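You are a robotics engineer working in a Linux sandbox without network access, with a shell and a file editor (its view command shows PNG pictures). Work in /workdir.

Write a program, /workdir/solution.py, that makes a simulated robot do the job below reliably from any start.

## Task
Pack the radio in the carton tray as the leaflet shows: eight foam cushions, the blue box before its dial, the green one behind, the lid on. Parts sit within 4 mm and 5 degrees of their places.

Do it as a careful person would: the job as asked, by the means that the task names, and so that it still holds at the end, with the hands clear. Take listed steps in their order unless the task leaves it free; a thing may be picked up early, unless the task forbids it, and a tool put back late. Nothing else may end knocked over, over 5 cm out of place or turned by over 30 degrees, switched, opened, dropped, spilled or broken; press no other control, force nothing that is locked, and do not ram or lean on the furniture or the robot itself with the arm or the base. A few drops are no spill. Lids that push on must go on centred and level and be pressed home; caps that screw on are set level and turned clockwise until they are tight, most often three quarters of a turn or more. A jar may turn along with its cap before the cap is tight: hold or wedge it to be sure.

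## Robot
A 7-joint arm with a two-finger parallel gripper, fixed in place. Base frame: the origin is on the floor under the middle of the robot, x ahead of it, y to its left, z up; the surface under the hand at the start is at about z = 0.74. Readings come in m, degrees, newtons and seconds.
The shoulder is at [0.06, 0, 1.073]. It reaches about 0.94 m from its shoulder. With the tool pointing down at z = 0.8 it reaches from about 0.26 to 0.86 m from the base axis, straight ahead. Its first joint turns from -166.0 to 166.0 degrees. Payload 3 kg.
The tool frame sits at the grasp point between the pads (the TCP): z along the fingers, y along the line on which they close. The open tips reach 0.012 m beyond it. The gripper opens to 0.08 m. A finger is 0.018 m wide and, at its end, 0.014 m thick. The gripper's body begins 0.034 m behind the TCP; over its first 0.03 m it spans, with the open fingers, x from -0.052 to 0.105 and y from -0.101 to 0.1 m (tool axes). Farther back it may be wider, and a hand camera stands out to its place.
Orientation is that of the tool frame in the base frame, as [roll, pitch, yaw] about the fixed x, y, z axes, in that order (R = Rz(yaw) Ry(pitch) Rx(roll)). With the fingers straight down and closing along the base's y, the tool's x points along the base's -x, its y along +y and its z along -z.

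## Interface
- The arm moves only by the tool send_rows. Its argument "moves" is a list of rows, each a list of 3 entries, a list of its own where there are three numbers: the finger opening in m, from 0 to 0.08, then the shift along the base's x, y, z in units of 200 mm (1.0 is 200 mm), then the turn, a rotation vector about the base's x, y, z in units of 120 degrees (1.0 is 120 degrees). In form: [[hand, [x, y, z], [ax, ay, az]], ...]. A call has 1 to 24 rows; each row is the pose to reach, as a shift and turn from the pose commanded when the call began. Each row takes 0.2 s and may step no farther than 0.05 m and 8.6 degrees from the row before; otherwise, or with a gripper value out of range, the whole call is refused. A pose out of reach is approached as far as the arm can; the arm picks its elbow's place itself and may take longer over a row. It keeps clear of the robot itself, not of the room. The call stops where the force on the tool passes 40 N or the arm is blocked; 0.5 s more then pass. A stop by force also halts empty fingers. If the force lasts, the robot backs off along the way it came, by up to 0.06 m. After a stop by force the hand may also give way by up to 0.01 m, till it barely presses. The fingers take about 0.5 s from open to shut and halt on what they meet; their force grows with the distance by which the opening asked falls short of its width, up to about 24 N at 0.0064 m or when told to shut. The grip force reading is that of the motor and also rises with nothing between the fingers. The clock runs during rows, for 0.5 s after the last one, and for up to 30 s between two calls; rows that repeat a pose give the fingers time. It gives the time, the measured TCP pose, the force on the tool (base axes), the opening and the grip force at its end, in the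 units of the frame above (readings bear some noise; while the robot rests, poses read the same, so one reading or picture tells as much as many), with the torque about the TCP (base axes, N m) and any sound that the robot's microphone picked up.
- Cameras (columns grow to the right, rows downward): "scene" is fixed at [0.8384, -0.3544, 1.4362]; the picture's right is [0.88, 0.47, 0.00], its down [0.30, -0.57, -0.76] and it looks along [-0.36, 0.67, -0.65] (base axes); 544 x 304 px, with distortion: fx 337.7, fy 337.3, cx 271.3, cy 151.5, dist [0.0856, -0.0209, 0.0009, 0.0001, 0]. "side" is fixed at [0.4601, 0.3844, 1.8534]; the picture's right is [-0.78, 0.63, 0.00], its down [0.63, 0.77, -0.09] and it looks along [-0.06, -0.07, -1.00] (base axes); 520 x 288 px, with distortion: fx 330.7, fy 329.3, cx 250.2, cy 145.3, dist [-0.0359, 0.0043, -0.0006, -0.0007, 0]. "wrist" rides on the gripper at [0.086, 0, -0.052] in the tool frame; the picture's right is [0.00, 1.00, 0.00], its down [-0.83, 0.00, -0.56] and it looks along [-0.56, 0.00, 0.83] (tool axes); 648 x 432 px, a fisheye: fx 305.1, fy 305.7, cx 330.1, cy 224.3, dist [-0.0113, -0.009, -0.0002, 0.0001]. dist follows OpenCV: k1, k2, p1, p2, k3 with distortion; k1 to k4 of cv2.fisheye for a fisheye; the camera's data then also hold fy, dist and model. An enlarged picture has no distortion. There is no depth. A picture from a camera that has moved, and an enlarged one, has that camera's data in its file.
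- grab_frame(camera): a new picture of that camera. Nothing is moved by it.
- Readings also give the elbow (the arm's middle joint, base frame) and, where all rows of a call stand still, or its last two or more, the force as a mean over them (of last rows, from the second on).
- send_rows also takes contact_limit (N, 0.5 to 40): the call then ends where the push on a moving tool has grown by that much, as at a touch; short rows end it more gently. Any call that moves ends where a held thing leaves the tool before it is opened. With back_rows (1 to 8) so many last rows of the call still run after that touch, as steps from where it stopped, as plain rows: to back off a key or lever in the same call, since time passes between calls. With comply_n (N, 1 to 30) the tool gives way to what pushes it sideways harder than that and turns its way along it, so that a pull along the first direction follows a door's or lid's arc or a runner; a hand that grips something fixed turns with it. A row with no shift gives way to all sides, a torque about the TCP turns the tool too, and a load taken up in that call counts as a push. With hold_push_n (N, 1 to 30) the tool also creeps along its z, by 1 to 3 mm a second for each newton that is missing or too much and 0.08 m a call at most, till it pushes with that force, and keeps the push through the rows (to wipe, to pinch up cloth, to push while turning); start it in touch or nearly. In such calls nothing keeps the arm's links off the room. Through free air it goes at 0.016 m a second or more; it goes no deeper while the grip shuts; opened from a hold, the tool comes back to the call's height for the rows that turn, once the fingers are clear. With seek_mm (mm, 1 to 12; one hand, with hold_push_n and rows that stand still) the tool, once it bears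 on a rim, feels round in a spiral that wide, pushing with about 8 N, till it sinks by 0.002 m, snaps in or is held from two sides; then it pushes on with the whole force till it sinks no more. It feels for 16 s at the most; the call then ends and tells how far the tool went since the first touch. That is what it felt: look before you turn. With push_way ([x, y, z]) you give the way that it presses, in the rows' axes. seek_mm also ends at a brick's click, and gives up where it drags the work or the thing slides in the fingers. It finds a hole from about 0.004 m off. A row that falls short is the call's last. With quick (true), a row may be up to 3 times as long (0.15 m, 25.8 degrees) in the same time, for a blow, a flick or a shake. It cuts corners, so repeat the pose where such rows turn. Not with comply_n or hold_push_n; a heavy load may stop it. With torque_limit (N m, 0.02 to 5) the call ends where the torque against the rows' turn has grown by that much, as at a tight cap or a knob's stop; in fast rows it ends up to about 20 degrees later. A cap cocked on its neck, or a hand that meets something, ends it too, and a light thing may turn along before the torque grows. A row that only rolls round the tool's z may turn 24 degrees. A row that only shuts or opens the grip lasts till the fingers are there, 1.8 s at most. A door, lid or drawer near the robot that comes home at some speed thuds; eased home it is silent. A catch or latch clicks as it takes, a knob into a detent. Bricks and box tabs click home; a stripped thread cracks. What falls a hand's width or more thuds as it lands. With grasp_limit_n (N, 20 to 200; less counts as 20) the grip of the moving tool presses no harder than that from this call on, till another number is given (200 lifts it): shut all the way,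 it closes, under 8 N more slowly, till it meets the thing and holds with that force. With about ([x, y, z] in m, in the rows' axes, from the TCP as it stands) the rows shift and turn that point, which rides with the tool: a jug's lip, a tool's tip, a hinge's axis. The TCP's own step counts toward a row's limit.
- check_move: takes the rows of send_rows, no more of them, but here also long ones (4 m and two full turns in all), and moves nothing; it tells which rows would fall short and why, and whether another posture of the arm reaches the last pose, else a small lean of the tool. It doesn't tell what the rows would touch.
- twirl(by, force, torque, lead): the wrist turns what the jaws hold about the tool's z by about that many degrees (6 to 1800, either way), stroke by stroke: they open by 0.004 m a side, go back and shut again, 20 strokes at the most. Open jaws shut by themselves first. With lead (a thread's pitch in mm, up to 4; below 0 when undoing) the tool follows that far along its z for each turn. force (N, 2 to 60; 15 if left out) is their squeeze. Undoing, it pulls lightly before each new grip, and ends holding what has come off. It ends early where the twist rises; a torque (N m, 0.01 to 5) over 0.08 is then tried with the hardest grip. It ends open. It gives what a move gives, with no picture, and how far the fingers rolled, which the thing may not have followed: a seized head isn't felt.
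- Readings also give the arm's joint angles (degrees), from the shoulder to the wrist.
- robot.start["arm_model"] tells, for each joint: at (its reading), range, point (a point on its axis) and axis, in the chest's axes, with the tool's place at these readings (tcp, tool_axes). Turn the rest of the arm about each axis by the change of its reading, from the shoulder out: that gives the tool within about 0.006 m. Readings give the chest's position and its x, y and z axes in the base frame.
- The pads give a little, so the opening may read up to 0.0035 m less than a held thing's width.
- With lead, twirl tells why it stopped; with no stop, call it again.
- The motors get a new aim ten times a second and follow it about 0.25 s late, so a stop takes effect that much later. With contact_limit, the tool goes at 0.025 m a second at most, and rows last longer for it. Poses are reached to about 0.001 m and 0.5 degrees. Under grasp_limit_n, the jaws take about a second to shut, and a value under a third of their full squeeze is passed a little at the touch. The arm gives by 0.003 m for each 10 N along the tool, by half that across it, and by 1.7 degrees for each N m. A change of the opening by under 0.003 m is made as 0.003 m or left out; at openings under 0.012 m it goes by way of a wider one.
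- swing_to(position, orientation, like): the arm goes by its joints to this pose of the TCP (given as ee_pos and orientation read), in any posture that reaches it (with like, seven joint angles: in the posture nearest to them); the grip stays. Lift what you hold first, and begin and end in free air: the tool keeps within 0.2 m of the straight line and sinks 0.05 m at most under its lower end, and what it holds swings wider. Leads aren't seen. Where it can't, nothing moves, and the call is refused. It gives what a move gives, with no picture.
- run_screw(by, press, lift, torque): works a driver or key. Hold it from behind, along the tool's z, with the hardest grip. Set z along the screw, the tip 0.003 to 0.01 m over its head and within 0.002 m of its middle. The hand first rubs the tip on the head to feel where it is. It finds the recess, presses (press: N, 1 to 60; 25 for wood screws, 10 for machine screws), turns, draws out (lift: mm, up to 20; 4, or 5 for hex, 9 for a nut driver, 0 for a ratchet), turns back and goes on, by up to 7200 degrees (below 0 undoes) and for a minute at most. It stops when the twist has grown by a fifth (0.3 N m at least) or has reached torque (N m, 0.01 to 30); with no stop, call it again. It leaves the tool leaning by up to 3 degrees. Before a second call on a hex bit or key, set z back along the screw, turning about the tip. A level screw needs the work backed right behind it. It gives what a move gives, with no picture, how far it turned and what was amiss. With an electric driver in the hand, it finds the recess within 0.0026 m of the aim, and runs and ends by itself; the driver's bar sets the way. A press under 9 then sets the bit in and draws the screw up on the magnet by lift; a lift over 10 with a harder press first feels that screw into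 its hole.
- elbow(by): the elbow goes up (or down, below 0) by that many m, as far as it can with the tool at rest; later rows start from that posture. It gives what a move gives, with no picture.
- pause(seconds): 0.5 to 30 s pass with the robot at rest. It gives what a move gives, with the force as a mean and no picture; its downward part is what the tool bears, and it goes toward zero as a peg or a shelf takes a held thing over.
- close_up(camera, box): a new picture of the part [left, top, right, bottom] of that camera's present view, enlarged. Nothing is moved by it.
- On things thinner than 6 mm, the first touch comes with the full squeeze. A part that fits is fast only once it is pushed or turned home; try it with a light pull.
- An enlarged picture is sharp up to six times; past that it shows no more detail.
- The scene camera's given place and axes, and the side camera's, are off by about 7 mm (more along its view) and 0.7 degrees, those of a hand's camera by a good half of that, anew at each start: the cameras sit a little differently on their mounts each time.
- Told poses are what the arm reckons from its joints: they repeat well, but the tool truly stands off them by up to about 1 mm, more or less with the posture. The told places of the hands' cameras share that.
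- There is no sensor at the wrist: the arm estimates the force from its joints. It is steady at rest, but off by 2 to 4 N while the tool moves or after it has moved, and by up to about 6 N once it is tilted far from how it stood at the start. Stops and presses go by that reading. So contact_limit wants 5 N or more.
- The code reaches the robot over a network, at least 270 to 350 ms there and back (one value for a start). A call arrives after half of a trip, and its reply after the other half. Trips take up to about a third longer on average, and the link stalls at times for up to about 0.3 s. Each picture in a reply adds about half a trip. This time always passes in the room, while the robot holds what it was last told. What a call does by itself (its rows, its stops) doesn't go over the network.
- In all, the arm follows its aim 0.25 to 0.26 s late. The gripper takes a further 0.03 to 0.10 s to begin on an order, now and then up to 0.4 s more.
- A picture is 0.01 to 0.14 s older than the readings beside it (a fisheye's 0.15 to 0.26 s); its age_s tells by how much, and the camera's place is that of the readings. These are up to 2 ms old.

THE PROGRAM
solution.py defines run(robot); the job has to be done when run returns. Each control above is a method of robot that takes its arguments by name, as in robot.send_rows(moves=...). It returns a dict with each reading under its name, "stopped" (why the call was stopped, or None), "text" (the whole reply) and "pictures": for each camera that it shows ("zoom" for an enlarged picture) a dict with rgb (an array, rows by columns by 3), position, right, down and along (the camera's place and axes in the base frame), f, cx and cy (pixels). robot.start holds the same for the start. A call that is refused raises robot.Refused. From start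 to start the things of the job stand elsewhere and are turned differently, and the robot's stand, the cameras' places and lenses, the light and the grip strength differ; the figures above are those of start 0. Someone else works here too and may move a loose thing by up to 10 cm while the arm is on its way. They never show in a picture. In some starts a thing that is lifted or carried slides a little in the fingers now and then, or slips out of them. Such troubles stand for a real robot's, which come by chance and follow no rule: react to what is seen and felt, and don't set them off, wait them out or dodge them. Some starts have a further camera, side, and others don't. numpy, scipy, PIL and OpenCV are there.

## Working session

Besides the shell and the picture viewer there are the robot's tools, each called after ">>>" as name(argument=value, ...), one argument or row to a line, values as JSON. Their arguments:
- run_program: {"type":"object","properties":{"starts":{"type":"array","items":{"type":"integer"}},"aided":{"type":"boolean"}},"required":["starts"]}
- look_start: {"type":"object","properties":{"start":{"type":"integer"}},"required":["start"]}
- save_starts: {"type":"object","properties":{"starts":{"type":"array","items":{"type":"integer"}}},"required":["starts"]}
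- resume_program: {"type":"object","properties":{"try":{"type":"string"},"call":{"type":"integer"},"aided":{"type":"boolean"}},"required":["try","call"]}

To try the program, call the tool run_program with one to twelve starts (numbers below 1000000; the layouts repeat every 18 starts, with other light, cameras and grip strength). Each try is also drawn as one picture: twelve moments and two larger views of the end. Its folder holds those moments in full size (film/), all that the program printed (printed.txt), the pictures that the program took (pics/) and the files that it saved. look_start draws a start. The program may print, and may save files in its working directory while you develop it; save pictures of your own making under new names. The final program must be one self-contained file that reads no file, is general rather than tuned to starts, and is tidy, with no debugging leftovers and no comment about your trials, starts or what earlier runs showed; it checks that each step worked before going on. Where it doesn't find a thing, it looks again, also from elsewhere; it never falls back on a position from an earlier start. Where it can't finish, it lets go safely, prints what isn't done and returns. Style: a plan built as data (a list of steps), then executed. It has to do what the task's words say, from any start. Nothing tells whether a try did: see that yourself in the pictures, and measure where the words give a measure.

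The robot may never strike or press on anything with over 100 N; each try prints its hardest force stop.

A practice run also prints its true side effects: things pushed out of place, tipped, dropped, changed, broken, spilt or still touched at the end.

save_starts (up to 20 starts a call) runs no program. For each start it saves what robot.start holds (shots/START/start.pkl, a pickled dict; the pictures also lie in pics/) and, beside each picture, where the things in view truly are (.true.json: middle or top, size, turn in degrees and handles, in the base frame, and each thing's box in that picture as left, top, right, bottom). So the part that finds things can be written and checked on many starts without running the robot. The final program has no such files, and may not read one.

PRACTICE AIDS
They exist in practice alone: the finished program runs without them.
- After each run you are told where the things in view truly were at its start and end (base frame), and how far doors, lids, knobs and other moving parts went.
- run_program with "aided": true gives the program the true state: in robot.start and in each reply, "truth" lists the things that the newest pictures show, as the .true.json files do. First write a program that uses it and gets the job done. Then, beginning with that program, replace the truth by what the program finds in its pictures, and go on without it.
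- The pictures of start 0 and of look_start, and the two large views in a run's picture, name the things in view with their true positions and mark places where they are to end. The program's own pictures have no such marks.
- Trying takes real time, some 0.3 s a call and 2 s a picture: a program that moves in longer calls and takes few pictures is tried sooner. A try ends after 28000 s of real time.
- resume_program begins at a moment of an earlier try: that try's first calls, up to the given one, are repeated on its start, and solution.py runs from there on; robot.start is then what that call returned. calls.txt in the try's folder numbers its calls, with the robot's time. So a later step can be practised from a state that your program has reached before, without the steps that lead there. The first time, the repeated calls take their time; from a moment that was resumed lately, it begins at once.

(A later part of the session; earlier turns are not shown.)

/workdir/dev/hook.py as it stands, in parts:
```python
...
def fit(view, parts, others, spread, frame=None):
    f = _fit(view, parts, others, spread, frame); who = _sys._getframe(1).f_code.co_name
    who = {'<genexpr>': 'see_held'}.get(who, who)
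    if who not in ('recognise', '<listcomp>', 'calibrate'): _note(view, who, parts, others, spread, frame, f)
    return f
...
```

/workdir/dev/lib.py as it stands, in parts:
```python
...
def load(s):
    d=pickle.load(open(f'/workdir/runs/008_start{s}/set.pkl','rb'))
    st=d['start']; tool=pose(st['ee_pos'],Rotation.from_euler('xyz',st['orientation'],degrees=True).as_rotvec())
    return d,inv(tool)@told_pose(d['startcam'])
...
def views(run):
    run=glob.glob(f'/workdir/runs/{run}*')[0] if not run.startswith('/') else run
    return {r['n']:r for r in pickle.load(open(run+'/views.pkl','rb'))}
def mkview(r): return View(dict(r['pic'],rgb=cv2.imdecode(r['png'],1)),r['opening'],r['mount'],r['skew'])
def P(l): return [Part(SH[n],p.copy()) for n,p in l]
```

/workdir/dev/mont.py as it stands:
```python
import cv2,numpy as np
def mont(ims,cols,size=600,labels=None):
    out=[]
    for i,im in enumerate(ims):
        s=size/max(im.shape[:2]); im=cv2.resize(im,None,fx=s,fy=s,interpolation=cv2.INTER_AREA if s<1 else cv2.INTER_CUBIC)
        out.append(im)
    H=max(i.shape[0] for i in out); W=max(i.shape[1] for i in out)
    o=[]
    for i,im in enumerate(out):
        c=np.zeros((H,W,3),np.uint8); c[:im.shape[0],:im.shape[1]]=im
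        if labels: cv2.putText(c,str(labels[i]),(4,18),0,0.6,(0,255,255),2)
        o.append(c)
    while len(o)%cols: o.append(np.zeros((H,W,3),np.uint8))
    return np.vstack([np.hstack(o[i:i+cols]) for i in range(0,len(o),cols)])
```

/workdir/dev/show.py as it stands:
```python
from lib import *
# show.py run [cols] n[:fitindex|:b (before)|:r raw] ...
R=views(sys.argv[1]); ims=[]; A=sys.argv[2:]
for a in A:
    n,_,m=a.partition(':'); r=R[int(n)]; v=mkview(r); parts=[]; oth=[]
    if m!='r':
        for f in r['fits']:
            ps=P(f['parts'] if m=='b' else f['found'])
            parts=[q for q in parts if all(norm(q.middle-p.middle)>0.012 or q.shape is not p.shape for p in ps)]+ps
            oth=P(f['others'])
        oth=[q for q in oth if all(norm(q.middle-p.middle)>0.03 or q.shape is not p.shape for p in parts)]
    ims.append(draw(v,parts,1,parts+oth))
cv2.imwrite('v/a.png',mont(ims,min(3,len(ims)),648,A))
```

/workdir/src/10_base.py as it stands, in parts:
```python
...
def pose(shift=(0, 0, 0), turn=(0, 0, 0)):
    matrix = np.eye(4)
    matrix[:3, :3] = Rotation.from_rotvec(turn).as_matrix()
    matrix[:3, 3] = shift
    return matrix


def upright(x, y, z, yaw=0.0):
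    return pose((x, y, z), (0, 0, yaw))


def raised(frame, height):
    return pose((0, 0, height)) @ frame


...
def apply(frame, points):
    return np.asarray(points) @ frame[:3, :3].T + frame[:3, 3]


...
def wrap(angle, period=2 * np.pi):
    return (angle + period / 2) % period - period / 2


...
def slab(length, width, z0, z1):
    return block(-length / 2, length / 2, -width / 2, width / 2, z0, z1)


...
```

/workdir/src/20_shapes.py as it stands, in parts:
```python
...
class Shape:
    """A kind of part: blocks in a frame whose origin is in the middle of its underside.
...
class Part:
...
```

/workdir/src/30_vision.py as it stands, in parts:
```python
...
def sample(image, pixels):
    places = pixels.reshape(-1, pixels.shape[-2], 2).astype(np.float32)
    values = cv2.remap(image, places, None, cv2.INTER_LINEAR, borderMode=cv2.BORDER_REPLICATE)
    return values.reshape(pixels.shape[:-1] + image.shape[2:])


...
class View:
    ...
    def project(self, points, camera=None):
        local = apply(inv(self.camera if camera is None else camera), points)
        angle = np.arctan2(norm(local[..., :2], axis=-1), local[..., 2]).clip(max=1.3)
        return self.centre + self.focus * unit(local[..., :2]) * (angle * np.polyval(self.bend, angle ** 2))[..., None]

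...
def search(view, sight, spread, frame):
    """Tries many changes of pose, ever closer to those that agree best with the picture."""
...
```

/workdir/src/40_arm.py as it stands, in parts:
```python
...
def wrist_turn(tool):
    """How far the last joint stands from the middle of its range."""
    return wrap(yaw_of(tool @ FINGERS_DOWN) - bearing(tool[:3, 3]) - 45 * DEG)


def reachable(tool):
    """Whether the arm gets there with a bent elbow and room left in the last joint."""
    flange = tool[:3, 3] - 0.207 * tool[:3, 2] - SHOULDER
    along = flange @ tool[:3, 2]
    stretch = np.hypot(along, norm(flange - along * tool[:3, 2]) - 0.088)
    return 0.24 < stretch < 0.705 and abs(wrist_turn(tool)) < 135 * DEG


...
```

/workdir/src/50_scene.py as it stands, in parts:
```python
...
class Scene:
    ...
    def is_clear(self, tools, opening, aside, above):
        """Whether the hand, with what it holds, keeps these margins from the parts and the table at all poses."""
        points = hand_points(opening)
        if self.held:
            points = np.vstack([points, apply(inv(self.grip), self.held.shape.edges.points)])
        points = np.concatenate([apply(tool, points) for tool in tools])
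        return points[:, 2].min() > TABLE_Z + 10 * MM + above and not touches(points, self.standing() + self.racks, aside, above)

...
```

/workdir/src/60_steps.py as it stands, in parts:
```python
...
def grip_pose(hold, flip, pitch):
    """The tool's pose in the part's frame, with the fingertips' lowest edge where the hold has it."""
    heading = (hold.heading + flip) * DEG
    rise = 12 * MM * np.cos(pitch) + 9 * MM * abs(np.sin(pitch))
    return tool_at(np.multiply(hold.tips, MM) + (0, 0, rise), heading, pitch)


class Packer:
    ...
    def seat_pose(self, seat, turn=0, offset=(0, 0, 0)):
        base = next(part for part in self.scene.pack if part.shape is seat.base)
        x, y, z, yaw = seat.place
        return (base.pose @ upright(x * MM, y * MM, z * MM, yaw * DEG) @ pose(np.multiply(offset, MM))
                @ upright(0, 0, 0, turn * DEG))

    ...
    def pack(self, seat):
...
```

```bash
cd /workdir && cat > dev/state.py <<'E'
from lib import *
class FakeRobot:
    Refused=Exception
    def __init__(s): s.start=pickle.load(open('/workdir/shots/0/start.pkl','rb'))
def restore(path):
    st=pickle.load(open(path,'rb'))
    pk=Packer(FakeRobot(),[TRAY]+[seat.shape for step in PLAN for seat in step.arguments if isinstance(seat,Seat)]); sc=pk.scene
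    sc.mount,sc.skew,sc.loose,sc.pack,sc.racks=st['mount'],st['skew'],P(st['loose']),P(st['pack']),P(st['racks']); vars(sc.arm).update(st['arm'])
    return pk
E
cat > dev/t10.py <<'E'
from state import *
pk=restore('/workdir/runs/022_start16/state9.pkl'); sc=pk.scene
seat=PLAN[9].arguments[0]
for p in sc.pack: print(p.shape.name,(inv(sc.pack[0].pose)@p.pose)[:3,3]*1000)
part=min((p for p in sc.loose if p.shape is HIGH_CAP),key=lambda p:norm(p.middle-pk.seat_pose(seat)[:3,3]))
for p in sc.loose: print(p.shape.name,(inv(part.pose)@p.pose)[:3,3]*1000)
for hold,flip,pitch in itertools.product(HOLDS[HIGH_CAP],(0,180),(-30,-15,0,15,30)):
    g=grip_pose(hold,flip,pitch*DEG); ends=[part.pose@g,pk.seat_pose(seat)@g]
    print(hold.heading,flip,pitch,[[reachable(raised(e,h)) for h in (0,0.14)] for e in ends],[sc.is_clear([e],hold.opening*MM,1.5*MM,.5*MM) for e in ends],[round(wrist_turn(e)/DEG) for e in ends])
E
python dev/t10.py
```

```text
tray [0. 0. 0.]
cushion that opens upward [-73.38 -45.67   3.7 ]
cushion that opens upward [ 69.69 -46.49   3.7 ]
cushion that opens upward [70.65 45.77  3.7 ]
cushion that opens upward [-71.44  45.82   3.7 ]
radio [-0.26  1.29 21.7 ]
blue box [  0.23 -62.53   3.7 ]
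green box [ 0.17 65.55  3.7 ]
cushion that opens downward [ 0. -0.  0.]
lid [-49.25 472.01   2.17]
cushion that opens downward [ 98.85 -93.38   0.3 ]
cushion that opens downward [  96.2  -182.1     1.87]
cushion that opens downward [ -0.47 -90.88   1.27]
0 0 -30 [[np.False_, np.False_], [np.True_, np.False_]] [False, True] [127, 60]
0 0 -15 [[np.False_, np.False_], [np.True_, np.True_]] [False, True] [127, 60]
0 0 0 [[np.True_, np.True_], [np.True_, np.True_]] [False, True] [127, 60]
0 0 15 [[np.True_, np.True_], [np.True_, np.True_]] [False, True] [127, 60]
0 0 30 [[np.True_, np.True_], [np.True_, np.True_]] [False, True] [127, 60]
0 180 -30 [[np.True_, np.True_], [np.True_, np.True_]] [False, False] [-53, -120]
0 180 -15 [[np.True_, np.True_], [np.True_, np.True_]] [False, True] [-53, -120]
0 180 0 [[np.True_, np.True_], [np.True_, np.True_]] [False, True] [-53, -120]
0 180 15 [[np.False_, np.False_], [np.True_, np.True_]] [False, True] [-53, -120]
0 180 30 [[np.False_, np.False_], [np.True_, np.False_]] [False, True] [-53, -120]
90 0 -30 [[np.False_, np.False_], [np.False_, np.False_]] [False, True] [-143, 151]
90 0 -15 [[np.False_, np.False_], [np.False_, np.False_]] [True, True] [-143, 151]
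90 0 0 [[np.False_, np.False_], [np.False_, np.False_]] [True, True] [-143, 151]
90 0 15 [[np.False_, np.False_], [np.False_, np.False_]] [True, False] [-143, 151]
90 0 30 [[np.False_, np.False_], [np.False_, np.False_]] [False, False] [-143, 151]
90 180 -30 [[np.True_, np.True_], [np.True_, np.True_]] [False, False] [37, -29]
90 180 -15 [[np.True_, np.True_], [np.True_, np.True_]] [False, False] [37, -29]
90 180 0 [[np.True_, np.True_], [np.True_, np.True_]] [False, True] [37, -29]
90 180 15 [[np.True_, np.True_], [np.False_, np.False_]] [True, True] [37, -29]
90 180 30 [[np.True_, np.True_], [np.False_, np.False_]] [True, True] [37, -29]
```

```bash
cd /workdir && python3 - <<'E'
import re,glob
for d in sorted(glob.glob('runs/0[12][0-9]_start*')):
    if d<'runs/018': continue
    out=[]; last=None; pv=None
    for l in open(d+'/log.txt'):
        m=re.search(r'v(\d+) see_held (\S+?)(?: box)?x1 (\d\.\d\d)/(\d+) moved \[([^\]]*)\]\[([^\]]*)\]',l)
        if m:
            t=[float(x) for x in m[5].split()]; r=[float(x) for x in m[6].split()]
            if pv and pv[0]==m[1] and float(m[3])>pv[1]+0.03: out.append(f"v{m[1]} {m[2]} {pv[1]}->{m[3]} {t} {r[1]}")
            pv=(m[1],float(m[3]))
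        if 'left the tool' in l: out.append('OUT')
    print(d[5:],' | '.join(out))
E
```

```text
018_start0 OUT
018_start7 OUT | OUTTraceback (most recent call last):
  File "<stdin>", line 5, in <module>
FileNotFoundError: [Errno 2] No such file or directory: 'runs/019_start0/log.txt'
```

```bash
cd /workdir && cat > dev/slides.py <<'E'
import re,glob,sys
for f in sorted(x for a in sys.argv[1:] for x in glob.glob(f'runs/{a}*/log.txt')):
    out=[]; pv=None
    for l in open(f):
        m=re.search(r'v(\d+) see_held (\S+?)(?: box)?x1 (\d\.\d\d)/(\d+) moved \[([^\]]*)\]\[([^\]]*)\]',l)
        if m:
            t=[float(x) for x in m[5].split()]; r=[float(x) for x in m[6].split()]
            if pv and pv[0]==m[1] and float(m[3])>pv[1]+0.03: out.append(f"v{m[1]} {m[2]} {pv[1]}->{m[3]} x{t[0]} z{t[2]} r{r[1]}")
            pv=(m[1],float(m[3]))
        if 'left the tool' in l: out.append('OUT')
    print(f.split('/')[1],' | '.join(out))
E
python3 dev/slides.py 020 021 022
```

```text
021_start1 
021_start3 
021_start4 
021_start5 
021_start6 
021_start8 
022_start10 v21 low 0.52->0.84 x-0.6 z-4.1 r1.5 | v25 low 0.3->0.80 x-2.0 z-6.0 r2.0 | v29 low 0.27->0.76 x-1.4 z-5.8 r1.1 | v39 blue 0.81->0.85 x0.8 z-1.3 r0.7 | v48 high 0.62->0.66 x-1.8 z-0.3 r0.6 | v52 high 0.75->0.80 x-0.0 z0.3 r-0.7 | v56 high 0.52->0.66 x-1.8 z-0.5 r1.0
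022_start11 v17 low 0.71->0.79 x-1.0 z-1.0 r-0.1 | v21 low 0.33->0.85 x-2.3 z-5.6 r1.1 | v25 low 0.75->0.79 x-1.0 z-1.0 r-0.1 | v33 radio 0.53->0.94 x0.1 z5.1 r0.3 | v43 green 0.82->0.92 x-0.3 z3.8 r-0.1 | v52 high 0.65->0.74 x-1.6 z-0.0 r1.2 | v60 high 0.73->0.79 x0.2 z0.3 r-0.4 | v67 lid 0.62->0.73 x-1.5 z0.5 r0.2
022_start12 v21 low 0.65->0.72 x3.2 z-2.4 r-0.4 | v27 low 0.68->0.73 x1.5 z-1.7 r-0.7 | v55 high 0.66->0.71 x-0.5 z-0.3 r-2.7 | v59 high 0.68->0.72 x-0.1 z0.2 r-0.5
022_start13 OUT | v20 low 0.65->0.85 x-1.4 z-2.0 r1.3 | v28 low 0.6->0.74 x-1.2 z-1.1 r0.0 | v32 low 0.66->0.79 x-0.0 z-1.5 r-1.2 | v41 radio 0.47->0.76 x0.3 z5.7 r0.1 | OUT
022_start14 v21 low 0.79->0.85 x-1.6 z-0.6 r1.6 | v29 low 0.78->0.84 x3.3 z-4.2 r-2.4 | v34 low 0.77->0.83 x2.6 z-3.4 r-1.7 | v57 high 0.69->0.75 x-1.2 z-0.6 r0.9 | v61 high 0.77->0.81 x0.1 z-0.1 r-0.9
022_start16 v23 low 0.78->0.82 x-0.2 z-0.4 r-1.6 | v42 blue 0.8->0.94 x0.6 z5.4 r-0.1 | OUT | v52 green 0.73->0.91 x1.0 z3.3 r-0.0
022_start17 v17 low 0.68->0.83 x-0.5 z-2.2 r0.1 | v21 low 0.81->0.86 x0.8 z-2.6 r0.7 | v25 low 0.54->0.83 x0.3 z-3.1 r-1.6 | OUT | v56 high 0.56->0.71 x-1.9 z-0.5 r0.2 | v60 high 0.55->0.69 x-1.6 z-0.3 r0.7 | v64 high 0.71->0.81 x-2.2 z-0.0 r1.0
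022_start20 v21 low 0.77->0.81 x1.8 z-0.4 r-1.4 | v25 low 0.69->0.76 x1.5 z-0.7 r0.0 | v52 high 0.66->0.75 x1.7 z-0.7 r-0.9 | v60 high 0.74->0.81 x0.0 z-0.7 r1.0
022_start21 v17 low 0.68->0.77 x-1.0 z-1.5 r0.5 | v25 low 0.6->0.72 x-0.6 z-2.0 r0.9 | v48 high 0.67->0.73 x-1.2 z-0.1 r0.6 | v56 high 0.59->0.67 x-1.4 z-0.0 r0.6 | v61 high 0.73->0.81 x-2.0 z-0.2 r1.4
022_start23 v21 low 0.72->0.79 x1.6 z-1.1 r1.1 | v48 high 0.68->0.76 x0.4 z0.1 r-0.8 | v56 high 0.27->0.69 x-0.7 z6.4 r7.0
022_start24 v17 low 0.79->0.85 x1.7 z-1.8 r-0.8 | v21 low 0.76->0.82 x2.6 z-3.4 r0.4 | v29 low 0.34->0.77 x0.0 z-6.4 r1.0 | v65 high 0.77->0.84 x1.1 z0.1 r-0.7
022_start9 v17 low 0.8->0.84 x0.1 z-0.5 r1.3 | v21 low 0.72->0.83 x1.6 z-0.8 r1.3 | v25 low 0.73->0.77 x0.7 z-1.5 r0.1 | v60 high 0.68->0.72 x-0.3 z0.5 r-0.7 | v64 high 0.6->0.81 x2.8 z0.2 r-0.5 | v73 lid 0.59->0.67 x0.0 z-0.3 r-1.3
```

```bash
cd /workdir && cat > dev/lid.py <<'E'
from lib import *
# lid.py RUNS: high caps' stand-out and lid error relative to the radio (truth)
for d in sorted(x for a in sys.argv[1:] for x in glob.glob(f'/workdir/runs/{a}*')):
    try: R=views(d)
    except Exception: continue
    last=R[max(R)]['truth']; lid=[x for x in last if 'lid' in x['name'] and x['centre'][2]>0.85]
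    if not lid: continue
    for n in sorted(R,reverse=True):
        T=R[n]['truth']; rad=[x for x in T if 'radio' in x['name'] and 'leaf' not in x['name']]; caps=[x for x in T if 'cap' in x['name'] and 0.835<x['centre'][2]<0.85]
        l=[x for x in T if 'lid' in x['name'] and x['centre'][2]>0.8]
        if rad and len(caps)==4 and not l: break
    F=upright(*rad[0]['centre'][:2],0,rad[0]['yaw']*DEG)
    C=np.array([apply(inv(F),x['centre'])[:2]/MM for x in caps])
    print(d.split('/')[-1].ljust(12),'out',(abs(C)-(70,45)).round(1).ravel(),'yaw',[round(wrap((x['yaw']-rad[0]['yaw'])*DEG,np.pi/2)/DEG) for x in caps],'lid',(apply(inv(F),lid[0]['centre'])[:2]/MM).round(1),round(wrap((lid[0]['yaw']-rad[0]['yaw'])*DEG,np.pi)/DEG))
E
python dev/lid.py 021 022; grep -A14 "STEP 13" runs/022_start9/log.txt | grep -v "review high" | cut -c1-170; sed -n '/STEP 14/,$p' runs/022_start9/log.txt | cut -c1-170 | head -14
```

```text
021_start1   out [ 1.3  2.1  1.  -1.1 -0.4  0.2  2.   2.4] yaw [16, 8, 18, 6] lid [-0.  0.] 0
021_start3   out [-0.  -0.4  0.5 -0.4 -0.1  0.9  0.6  0.9] yaw [7, -11, 5, -8] lid [ 0.3 -0.9] 0
021_start5   out [ 0.7 -0.5 -0.2 -0.  -0.2  1.3 -1.1  0.8] yaw [-6, -21, -7, -17] lid [0. 0.] 0
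021_start6   out [ 0.5 -0.5  0.5 -0.5  0.6  0.6 -0.3  1.6] yaw [-32, 5, 8, -44] lid [-1.  1.] 1
021_start8   out [ 0.1  0.5  0.1 -0.3  0.1 -0.3  0.1  0.5] yaw [35, 24, 29, 19] lid [-1.  2.] 0
022_start10  out [ 0.3  0.2  0.5  2.2 -1.   0.9  1.   1.1] yaw [-45, -41, 42, -31] lid [1.  0.1] 0
022_start11  out [-1.   0.8  0.3  0.1  0.2  0.4  0.9 -0.8] yaw [11, -4, 14, -3] lid [-1.9  0.6] 0
022_start12  out [-0.1  0.6  0.2 -0.   0.3  1.4  0.6 -0.1] yaw [44, -26, 6, 1] lid [1.4 0. ] 0
022_start14  out [-0.9  0.5 -0.2  0.3 -0.2  0.3  0.5  0.4] yaw [-38, -29, 44, -36] lid [-1.3  1.5] 0
022_start17  out [ 0.3  1.2  1.   0.6 -0.1 -0.3  0.4  0.2] yaw [9, 1, 8, -38] lid [-0.1  1. ] 0
022_start20  out [-0.5  1.   1.4 -0.3  0.  -0.7  1.4 -0.3] yaw [17, 10, 15, 9] lid [-0.5  0.9] -1
022_start21  out [-0.  -0.4  0.5 -0.4 -0.4 -0.1  0.9 -0. ] yaw [-41, -31, -22, -15] lid [-0.6 -1.3] 0
022_start23  out [ 0.2  0.2 -0.7  0.5  0.9  0.3  0.  -0.1] yaw [-32, 34, -44, -44] lid [ 0.4 -0.9] 0
022_start24  out [ 0.5  0.4  0.7  0.8 -0.2 -0.3 -0.5  0.4] yaw [-20, 9, 37, 3] lid [0.1 1. ] 0
022_start9   out [ 1.2  1.6 -0.1  0.   0.2  0.2 -0.5  1. ] yaw [19, -27, 43, 39] lid [0.8 0.6] 0
[251 549s] STEP 13 check the pack
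[258 567s]   v66 review radiox5 0.82/427 moved [ 0.1 -0.   0.4][ 0.1 -0.1  0.4]0 vs [-1.1 -0.1  0.3] yaw 0.7 tilt 0.1/0
[258 567s]   v67 review radiox5 0.80/425 moved [ 0.4 -0.4  0.7][ 0.3 -0.   0.2]0 vs [-0.9 -0.   0.6] yaw 0.4 tilt 0.3/0
[258 567s]   v68 review radiox5 0.81/423 moved [0.2 0.5 0.8][-0.3 -0.1  0.4]0 vs [-1.3  0.1  0.7] yaw 0.6 tilt 0.3/0
[258 567s] STEP 14 lid
[260 572s]   v69 inspect lidx1 0.74/201 moved [2.2 6.1 6.8][0.1 0.3 0.4] vs [-1.4  0.3 -0.6] yaw 0.7 tilt 0.3/0
[260 572s]   v69 inspect lidx1 0.74/201 moved [ 0.2  0.2 -0.2][0.  0.1 0.1] vs [-1.6  0.3 -0.2] yaw 0.8 tilt 0.1/0
[260 572s] CHOOSE lid (0, 0, 84.7, 0) None
[262 578s] send_rows STOP row 1: touch [837.5 191.6 789.3] F [-1.0, -0.5, 2.0] T [0.01, -0.1, 0.02] w 0.0 []
[264 584s] DRAGGED [822.5 192.  748.8] [0.2 0.2 0.8]
[266 587s] MOVED carton lid with a handle [0.924, 0.187, 0.773] [0.824, 0.191, 0.773] 0
[266 587s]   v70 inspect lidx1 0.74/201 moved [-0.7  0.1 -0.1][-0.1  0.1 -0.1] vs [-1.2  0.5 -0.2] yaw 0.6 tilt 0.2/0
[266 587s]   v70 inspect lidx1 0.74/201 moved [ 0.1  0.1 -0. ][-0.  0.  0.] vs [-1.3  0.5 -0. ] yaw 0.7 tilt 0.0/0
[266 587s] CHOOSE lid (0, 0, 84.7, 0) (0, 'head -110 pitch 0')
[268 592s]   v71 pick lidx1 0.83/119 moved [-0.2 -0.6  0.5][-0.   0.1 -0.1] vs [-0.7  0.7  0.5] yaw 0.6 tilt 0.1/0
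[271 597s] fingers 0 -> 16.1 F [ 0.6 -0.7  1.4]
[274 604s]   v72 see_held lidx1 0.76/93 moved [ 0.3 -0.3  0.2][-0.2  0.   0.1]-0 vs [-1.4 -0.4  0.4] yaw 0.1 tilt 0.4/0
[274 604s]   v72 see_held lidx1 0.77/94 moved [ 0.4 -0.3  0.2][-0.2  0.   0.1]-0 vs [-1.5 -0.4  0.4] yaw 0.1 tilt 0.4/0
```

```bash
cd /workdir && grep -E "see_held (lid|radio)" runs/022_start9/log.txt | cut -c1-60 | head -8; python dev/show.py 022_start9 72 33 66
```

```text
[108 234s]   v33 see_held radiox1 0.75/111 moved [ 0.6 -0.6 
[108 234s]   v33 see_held radiox1 0.76/112 moved [ 1.  -0.6 
[274 604s]   v72 see_held lidx1 0.76/93 moved [ 0.3 -0.3  0.
[274 604s]   v72 see_held lidx1 0.77/94 moved [ 0.4 -0.3  0.
[278 610s]   v73 see_held lidx1 0.59/93 moved [-0.3 -0.1  0.
[278 610s]   v73 see_held lidx1 0.67/94 moved [ 0.  -0.2 -0.
```

View /workdir/v/a.png

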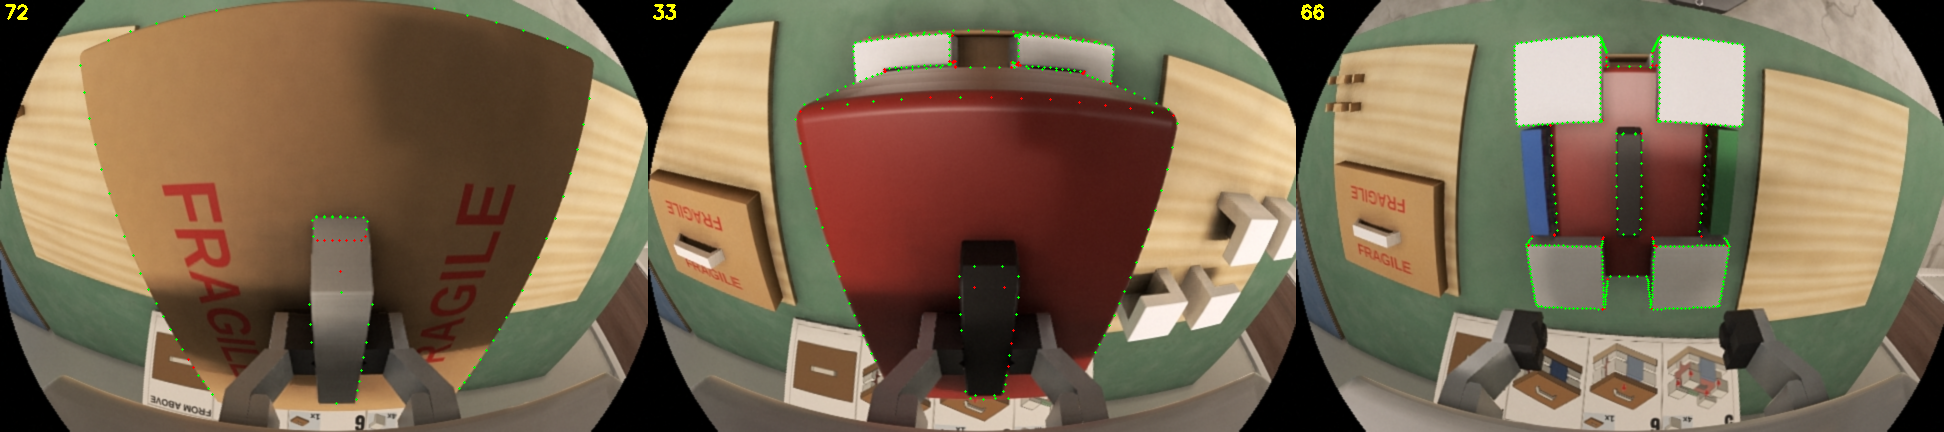

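```bash
cd /workdir && sed -n '/STEP 14/,$p' runs/022_start9/log.txt | cut -c1-170 | sed -n 15,24p; grep -h "lower" runs/02[12]*/log.txt | python3 -c "
import sys,re,numpy as np
A=np.array([[float(x) for x in re.sub(r'[\[\]]',' ',l.split('lower')[1]).split()[1:7]] for l in sys.stdin if 'True' in l])
print(len(A))
"; for k in radio lid; do for f in runs/02[12]*/log.txt; do awk -v k="STEP [0-9]+ $k" '$0~k{p=1} p&&/ lower /{print; exit}' $f | cut -d' ' -f3-; done | head -18; echo; done
```

```text
[276 608s] send_rows STOP row 2: touch [614.5 341.7 904.7] F [0.4, -0.1, -0.2] T [0.19, -0.02, -0.07] w 0.0161 []
[278 610s]   v73 see_held lidx1 0.59/93 moved [-0.3 -0.1  0.1][ 3.3 -0.3  0. ]-0 vs [-1.8  0.5  0.1] yaw 0.4 tilt 3.3/4
[278 610s]   v73 see_held lidx1 0.67/94 moved [ 0.  -0.2 -0.3][ 3.4 -1.3 -0. ]-0 vs [-1.7  0.5  0.6] yaw 0.5 tilt 3.5/4
[280 614s] send_rows STOP row 3: touch [615.4 342.4 890.6] F [-1.4, 0.7, 1.9] T [-0.06, -0.23, 0.04] w 0.0161 []
[280 614s] lower True [-0.7  0.3  1.3][-0.  -0.  -0.1] [-1.4  0.7  1.9]
[281 616s] fingers 36 -> 36.0 F [-1.4  0.8  1.2]
[283 617s]   v74 is_seated lidx1 0.84/117 moved [-0.5 -1.3  1.4][-0.1  0.   0. ] vs [-1.1  0.7 -0.2] yaw 0.5 tilt 0.1/0
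[283 617s] SEATED lid True [-1.2 -1.1  0. ][ 0.   0.  -0.1]
[283 617s] END real 872 cpu 73
202
lower True [-0.3  0.1  0.2][-0.2  0.1 -0.2] [ 2.3 -0.4 -7.2]
lower True [-0.8 -0.2  0. ][-0.   0.3 -0.2] [-0.7  0.7 -3.4]
lower True [0.1 0.  0.5][-0.2 -0.  -0. ] [ 1.1  0.1 -4.6]
lower True [0.3 0.2 0.4][-0.  -0.   0.2] [-1.2  0.2 -4.9]
lower True [ 0.2 -0.1  0.4][0.1 0.  0.1] [-0.9  0.1 -4.9]
lower True [ 0.5 -0.3  0.3][-0.3 -0.1  0. ] [ 0.2  0.9 -5.6]
lower True [ 0.  -0.4  0.5][0.1 0.  0.1] [-0.1 -0.8 -3.2]
lower True [-0.   0.1  0.1][-0.1 -0.1 -0.2] [ 1.4  1.4 -3. ]
lower True [ 0.5 -0.5  0.6][-0.1 -0.2  0.2] [-0.3 -0.7 -6.6]
lower False [-0.1 -0.2 46. ][-0.  -0.   0.2] [-0.6 -0.8 -6.5]
lower True [0.1 0.1 0.3][-0.   0.1 -0.4] [0.  2.8 1. ]
lower True [ 0.2 -0.2  0.5][ 0.2 -0.1  0.1] [ 0.7 -2.8 -4.8]
lower True [ 0.3 -0.   0.8][ 0.  -0.1 -0.1] [-0.3 -1.4 -3.3]
lower True [-0.5  0.2  0.5][-0.1  0.  -0.1] [-0.4  0.6 -4.2]
lower True [-0.2 -0.1  0.8][0.1 0.  0.1] [-0.6 -0.5 -5. ]
lower True [-0.  -0.3  0.5][ 0.1 -0.1 -0.2] [ 0.9 -1.3 -1.7]
lower True [0.2 0.3 1. ][ 0.2  0.1 -0. ] [ 0.1 -1.4 -5.8]
lower True [-0.4 -0.3  0.4][-0. -0. -0.] [1.2 0.6 1.2]

lower True [-0.4 -0.4  1.5][-0.1  0.1 -0.2] [-0.2  0.2 -0.9]
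lower True [-0.3  0.1  1.4][ 0.2 -0.   0. ] [-0.8 -2.7  2.8]
lower True [ 0.1 -0.5  1.3][0.1 0.  0.1] [-0.9 -0.4  1.5]
lower True [-0.8  1.   1.3][ 0.2 -0.   0. ] [-0.3 -1.   2. ]
lower True [ 0.3 -0.4  1.2][-0.1 -0.1  0.1] [0.6 0.4 1. ]
lower True [0.  0.1 1.8][ 0.  -0.  -0.1] [-1.1  0.8  2.3]
lower True [-0.3  0.1  1. ][-0.1  0.1 -0. ] [1.4 1.  1.3]
lower True [-0.1 -0.5  1.5][-0.2 -0.2 -0.1] [-1.  -1.4 -1.5]
lower True [0.2 0.2 1.5][ 0.  -0.1  0.1] [-1.1  0.3  2.7]
lower True [0.1 0.7 1.5][ 0.2  0.  -0.3] [-1.4 -0.5  1.5]
lower True [-0.1 -1.   1.3][-0.4  0.1 -0.3] [ 0.6 -0.9  0.5]
lower True [ 0.1 -0.1  1.4][ 0.  -0.2 -0.2] [-1.5 -0.3 -0.1]
lower True [-0.3  0.   1.6][-0.   0.1  0.1] [-0.3 -1.6  1.7]
lower True [-0.   0.3  1.3][-0.2 -0.1 -0.2] [-0.6 -1.1  3. ]
lower True [-0.7  0.3  1.3][-0.  -0.  -0.1] [-1.4  0.7  1.9]
```

```bash
cd /workdir && grep -E "inspect (blue|green)" runs/022_start13/log.txt runs/022_start10/log.txt | cut -c1-75 | awk 'NR%2'; tail -20 runs/022_start13/log.txt | cut -c1-150 | grep -v discover | head -12; python - <<'E'
import sys; sys.path.insert(0,'dev')
from lib import *
import re
ims=[]
for run in ('022_start13','022_start10'):
    R=views(run)
    for n,r in R.items():
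        for f in r['fits'][:1]:
            if f['who']=='inspect' and 'box' in f['parts'][0][0]:
                v=mkview(r); c=v.project(P(f['found'])[0].middle).astype(int); im=v.rgb.astype(np.uint8)[...,::-1]
                ims.append(cv2.resize(cv2.getRectSubPix(im,(200,200),tuple(map(float,c))),(300,300)))
R=views('022_start13')
for n,r in R.items():
    t=[x for x in r['truth'] if 'green' in x['name'] and x['tilt']>80]
    if t and len(ims)<6:
        v=mkview(r); c=v.project(np.array(t[0]['centre'])); im=v.rgb.astype(np.uint8)[...,::-1]; print(n,t[0])
        ims.append(cv2.resize(cv2.getRectSubPix(im,(200,200),tuple(map(float,c))),(300,300)))
cv2.imwrite('v/a.png',np.hstack(ims))
E
```

```text
runs/022_start13/log.txt:[172 349s]   v50 inspect blue boxx1 0.83/129 moved
runs/022_start13/log.txt:[190 384s]   v55 inspect green boxx1 0.80/129 move
runs/022_start10/log.txt:[116 244s]   v36 inspect blue boxx1 0.81/129 moved
runs/022_start10/log.txt:[134 278s]   v41 inspect green boxx1 0.76/129 move
[186 377s] fingers 27 -> 26.9 F [ 0.  -0.5  1.9]
[188 379s]   v54 see_pack trayx6 0.81/267 moved [ 0.   0.1 -0.3][-0. -0.  0.]-0 vs [ 2.3  2.1 -0.5] yaw -0.6 tilt 0.0/0
[188 379s]   v54 is_seated blue boxx1 0.87/71 moved [-0.5 -0.9  0.3][ 0.1 -0.  -0.1] vs [1.6 0.  0. ] yaw -0.5 tilt 0.1/0
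[188 379s] SEATED blue box True [-0.5 -0.9  0. ][ 0.   0.  -0.1]
[188 379s] STEP 8 green box
[190 384s]   v55 inspect green boxx1 0.80/129 moved [-0.3 -3.9 -0.2][-1.6 -1.2  0.8] vs [ 3.7 -0.6 -0.7] yaw 1.1 tilt 1.9/0
[190 384s]   v55 inspect green boxx1 0.76/129 moved [-2.9  3.9 -0. ][ 0.1  0.  -1.2] vs [ 0.9 -0.2 -0. ] yaw -0.1 tilt 0.1/0
[190 384s] CHOOSE green box (0, 64.5, -18, 180) (0, 'head 1 pitch 0')
[192 388s]   v56 pick green boxx1 0.92/89 moved [ 0.3  0.  -0. ][-0. -0. -0.] vs [ 1.1 -0.  -0. ] yaw -0.1 tilt 0.0/0
[195 393s] fingers 0 -> 12.4 F [-0.6 -1.1  0.2]
[197 398s] send_rows STOP row 9: the held thing left the tool [703.1 133.5 987.4] F [0.3, -0.1, 0.8] T [-0.1, 0.14, 0.1] w 0.0 []
[197 398s] lower False [-138.8 -191.9  122.7][  0.    0.1 -10.8] [ 0.3 -0.1  0.8]
57 {'name': 'green aerial box', 'centre': [0.617, 0.058, 0.756], 'size': [0.076, 0.015, 0.12], 'yaw': 126.0, 'tilt': 90, 'foot_top_z': [0.748, 0.763]}
58 {'name': 'green aerial box', 'centre': [0.617, 0.058, 0.756], 'size': [0.076, 0.015, 0.12], 'yaw': 126.0, 'tilt': 90, 'foot_top_z': [0.748, 0.763]}
```

View /workdir/v/a.png

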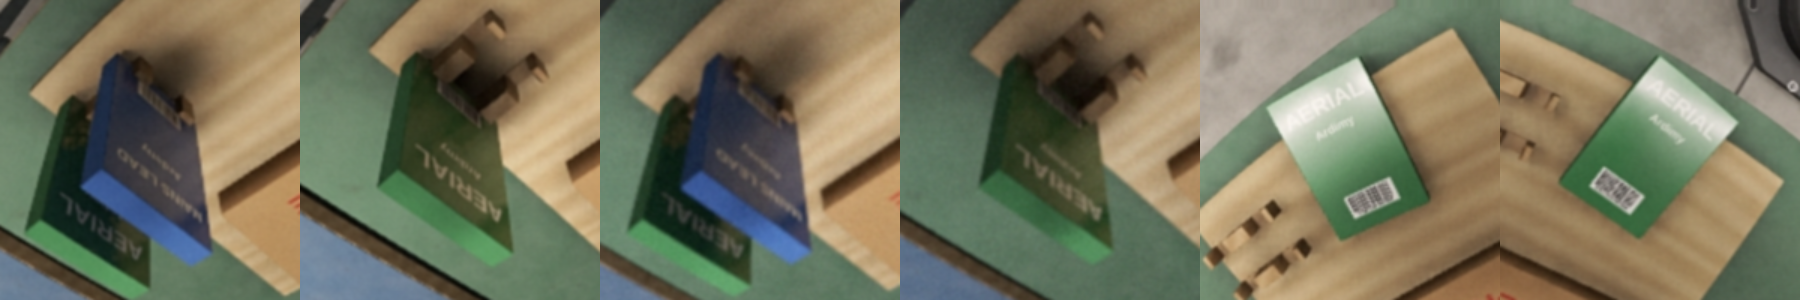

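```bash
cd /workdir && cp -r src src_v1 && cp dev/hook.py dev/hook_v1.py && python3 - <<'E'
import re,glob
n=0;m=0
for f in sorted(glob.glob('runs/02[12]*/log.txt')):
    t=0
    for l in open(f):
        if 'CHOOSE' in l: t=0; k=l.split()[3]
        if 'STOP' in l and 'touch' in l: t+=1
        if ' lower ' in l:
            n+=1
            if t>1: m+=1; print(f.split('/')[1],k,t)
print(n,m)
E
grep -h "fingers 0" runs/02[12]*/log.txt | awk '{print $6}' | sort -n | awk '{a[NR]=$1} END{for(i=1;i<=NR;i+=12) printf "%s ",a[i]; print a[NR]}'
python - <<'E'
import sys; sys.path.insert(0,'dev')
from lib import *
ims=[]
def face(v,T,w,h):
    x,z=np.meshgrid(np.arange(-w/2-5,w/2+5,1/3),np.arange(h+5,-5,-1/3))
    return sample(v.rgb,v.project(apply(T,np.dstack([x,0*x,z])*MM))).clip(0,255).astype(np.uint8)[...,::-1]
R=views('022_start13'); r=R[57]; v=mkview(r)
FL=Shape('f',[slab(76,120,0,15)],((-1.3,0.1),(-0.9,0.1)),rounding=1)
f=max((fit(v,[Part(FL,upright(.617,.058,.7487,y*DEG))],[],NEARBY) for y in (126,36)),key=lambda f:f.score); print(f.score)
ims.append(face(v,f.parts[0].pose@pose((0,.06,.015),(np.pi/2,0,0)),76,120))
for run in ('021_start1','021_start3','021_start4','022_start9','022_start20','022_start14'):
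    for n,r in views(run).items():
        F=[f for f in r['fits'] if f['who']=='inspect' and ('blue' if len(ims)%2 else 'green') in f['parts'][0][0]]
        if F:
            v=mkview(r); T=F[-1]['found'][0][1]; s=np.sign(apply(inv(T),v.camera[:3,3])[1])
            ims.append(face(v,T@pose((0,s*.0075,0)),76,120)); break
cv2.imwrite('v/a.png',np.hstack(ims))
E
```

```text
022_start12 low 3
022_start12 radio 2
022_start13 radio 3
022_start14 low 3
022_start16 radio 3
022_start24 radio 2
022_start9 lid 2
207 7
0.0 7.8 8.0 8.3 8.4 8.8 10.6 11.8 13.2 14.0 15.2 15.9 16.0 25.3 25.9 26.6 27.5 31.0 35.0
0.8758790825145938
```

View /workdir/v/a.png

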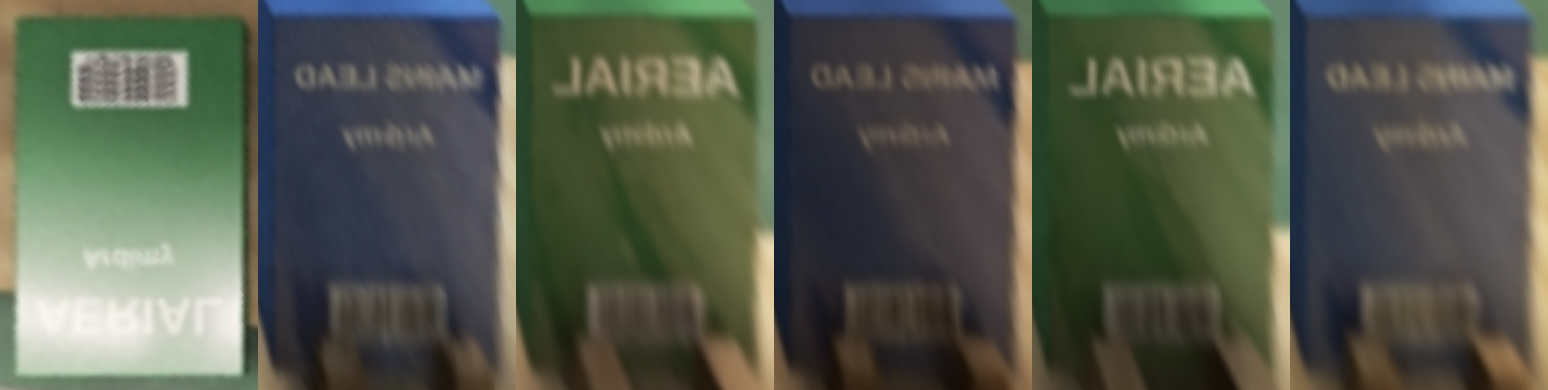

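```bash
cd /workdir && for s in 12 16 24; do echo == $s; sed -n '/STEP 5/,/STEP 6/p' runs/022_start$s/log.txt | grep -E "STOP|see_pack|lower|SEATED|see_held" | sed -E 's/send_rows STOP //; s/ w 0.*//; s/^\[[0-9]+ [0-9]+s\] *//' | cut -c1-130 | awk '!/see_held/ || (++k%2==0)' | head -14; done; echo; sed -n '/STEP 1 /,/STEP 5/p' runs/022_start14/log.txt | grep -E "STOP|lower" | cut -c1-120
```

```text
== 12
v35 see_held radiox1 0.85/96 moved [-0.4  0.5  0.2][-0.   0.1  0.1]-0 vs [ 0.   1.2 -0. ] yaw -0.4 tilt 0.1/0
v35 see_pack trayx5 0.73/81 moved [0.3 1.1 0.6][0.  0.1 0.8]0 vs [-2.1  2.4  0.4] yaw 0.5 tilt 0.1/0
row 1: touch [490.  347.4 904.9] F [-0.9, 0.7, -6.0] T [0.03, 0.0, -0.11]
v36 see_held radiox1 0.87/95 moved [-0.1 -0.  -0.3][-0.1 -1.4  0.1]0 vs [-0.6  1.5  0.6] yaw -0.8 tilt 1.7/0
v36 see_pack trayx5 0.70/89 moved [0.4 0.2 0.8][-0.   0.1 -0.3]0 vs [-2.6  2.6  0.6] yaw 0.2 tilt 0.1/0
row 3: touch [489.4 347.2 867.5] F [-0.3, -0.7, -6.6] T [0.14, -0.1, -0.12]
lower True [ 0.5 -0.5  0.6][-0.1 -0.2  0.2] [-0.3 -0.7 -6.6]
v37 see_pack trayx5 0.72/81 moved [2.8 0.1 0.3][ 0.  0. -0.]0 vs [-2.6  2.6  0.1] yaw -0.8 tilt 0.0/0
SEATED radio True [2.1 0.1 0. ][ 0.  0. -0.]
== 16
v35 see_held radiox1 0.71/70 moved [ 1.5 -0.5 -0.9][-0.3 -3.2  0.2]0 vs [-2.   0.9  0.4] yaw -0.2 tilt 3.6/0
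v35 see_pack trayx5 0.73/141 moved [1.1 1.2 0.3][ 0.  -0.   0.3]0 vs [-2.4  0.7  0.1] yaw -0.5 tilt 0.0/0
row 1: touch [629.1 403.3 901.5] F [0.1, -1.6, -6.3] T [0.13, -0.05, -0.08]
v36 see_held radiox1 0.82/99 moved [-1.1  0.  -0.3][ 0.2 -1.9 -0.1]0 vs [-2.6  0.9 -0.1] yaw -0.3 tilt 2.0/0
v36 see_pack trayx5 0.73/139 moved [2.  1.3 0.1][ 0.  -0.   0.8]0 vs [-2.8 -0.8 -0.1] yaw 0.4 tilt 0.0/0
row 1: touch [625.3 405.4 904.3] F [0.2, -1.2, -6.2] T [-0.02, -0.09, 0.02]
v37 see_held radiox1 0.84/102 moved [ 0.2  0.  -0.1][ 0.  -0.3  0. ]-0 vs [-0.4 -0.5 -0.3] yaw -0.9 tilt 0.4/0
v37 see_pack trayx5 0.75/121 moved [-0.   0.2  0.3][0.  0.  0.1]0 vs [-2.9 -1.   0.1] yaw 0.5 tilt 0.0/0
row 3: touch [625.3 403.7 867.1] F [0.7, -2.8, -4.8] T [0.06, 0.14, -0.03]
lower True [ 0.2 -0.2  0.5][ 0.2 -0.1  0.1] [ 0.7 -2.8 -4.8]
v38 see_pack trayx5 0.76/111 moved [2. 2. 0.][ 0.  -0.   0.4]0 vs [-1.7 -1.  -0.2] yaw -0.1 tilt 0.0/0
SEATED radio True [1.4 0.5 0. ][ 0.   0.  -0.5]
== 24
v33 see_held radiox1 0.82/111 moved [ 1.2 -0.6  0.4][-0.1  0.  -0.1]-0 vs [-0.3 -0.8  0.7] yaw -0.1 tilt 0.4/0
v33 see_pack trayx5 0.71/163 moved [-0.9 -0.1 -0.3][-0.  -0.1 -0.2]0 vs [ 0.3 -0.3 -0.5] yaw -0.2 tilt 0.1/0
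row 1: touch [458.2 366.3 902.5] F [-0.7, -0.9, -5.1] T [0.12, 0.15, 0.08]
v34 see_held radiox1 0.83/110 moved [ 0.4 -0.1  0. ][-0.1 -0.1  0.1]-0 vs [ 0.1 -0.4  0. ] yaw -0.1 tilt 0.4/0
v34 see_pack trayx5 0.68/149 moved [-0.2  0.6 -0.5][-0.1 -0.1  0.2]-0 vs [-0.3 -0.6 -0.7] yaw -0.0 tilt 0.1/0
row 3: touch [457.7 365.6 868.4] F [0.1, -1.4, -5.8] T [0.13, 0.03, 0.14]
lower True [0.2 0.3 1. ][ 0.2  0.1 -0. ] [ 0.1 -1.4 -5.8]
v35 see_pack trayx5 0.68/158 moved [ 0.1  0.5 -0.6][-0.1 -0.1 -0.1]-0 vs [-0.8 -0.6 -0.8] yaw -0.1 tilt 0.1/0
SEATED radio True [-0.1  0.2  0. ][ 0.   0.  -0.1]

[42 113s] send_rows STOP row 2: touch [598.5 398.  794.7] F [-1.6, 1.6, 2.1] T [-0.2, -0.02, 0.09] w 0.0084 []
[42 113s] lower True [0.2 3.  0.8][0.2 0.2 0. ] [-1.6  1.6  2.1]
[58 142s] send_rows STOP row 2: touch [514.7 520.5 794.6] F [-1.1, 0.7, 1.2] T [-0.06, -0.02, 0.09] w 0.0084 []
[58 142s] lower True [0.1 3.8 0.9][-0.1  0.   0.2] [-1.1  0.7  1.2]
[74 171s] send_rows STOP row 2: touch [421.7 475.5 793.6] F [-1.2, 1.2, 2.2] T [-0.05, 0.04, 0.23] w 0.0084 []
[74 171s] lower True [-0.3  3.8 -0. ][ 0.3  0.1 -0.2] [-1.2  1.2  2.2]
[90 200s] send_rows STOP row 2: touch [504.4 350.8 795. ] F [0.3, 2.7, 3.7] T [-0.2, 0.33, 0.14] w 0.0084 []
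[94 206s] send_rows STOP row 2: touch [504.7 350.1 795. ] F [-1.7, 0.3, 3.0] T [0.11, 0.04, 0.17] w 0.0084 []
[98 212s] send_rows STOP row 2: touch [505.1 350.  795.4] F [-2.0, 0.6, 2.6] T [-0.02, -0.02, 0.15] w 0.0087 []
[99 214s] lower False [ 0.2  3.5 35.9][ 0.  -0.   0.2] [0.9 0.6 0.2]
[101 222s] send_rows STOP row 3: touch [ 79.7 608.3 800.5] F [-0.7, 1.6, 4.0] T [-0.31, 0.01, 0.26] w 0.0084 []
[115 248s] send_rows STOP row 2: touch [506.3 351.2 793.9] F [-3.1, -0.6, 1.8] T [0.07, -0.18, 0.13] w 0.0084 []
[115 248s] lower True [0.5 3.4 3.6][-0.1  0.   0. ] [-3.1 -0.6  1.8]
```

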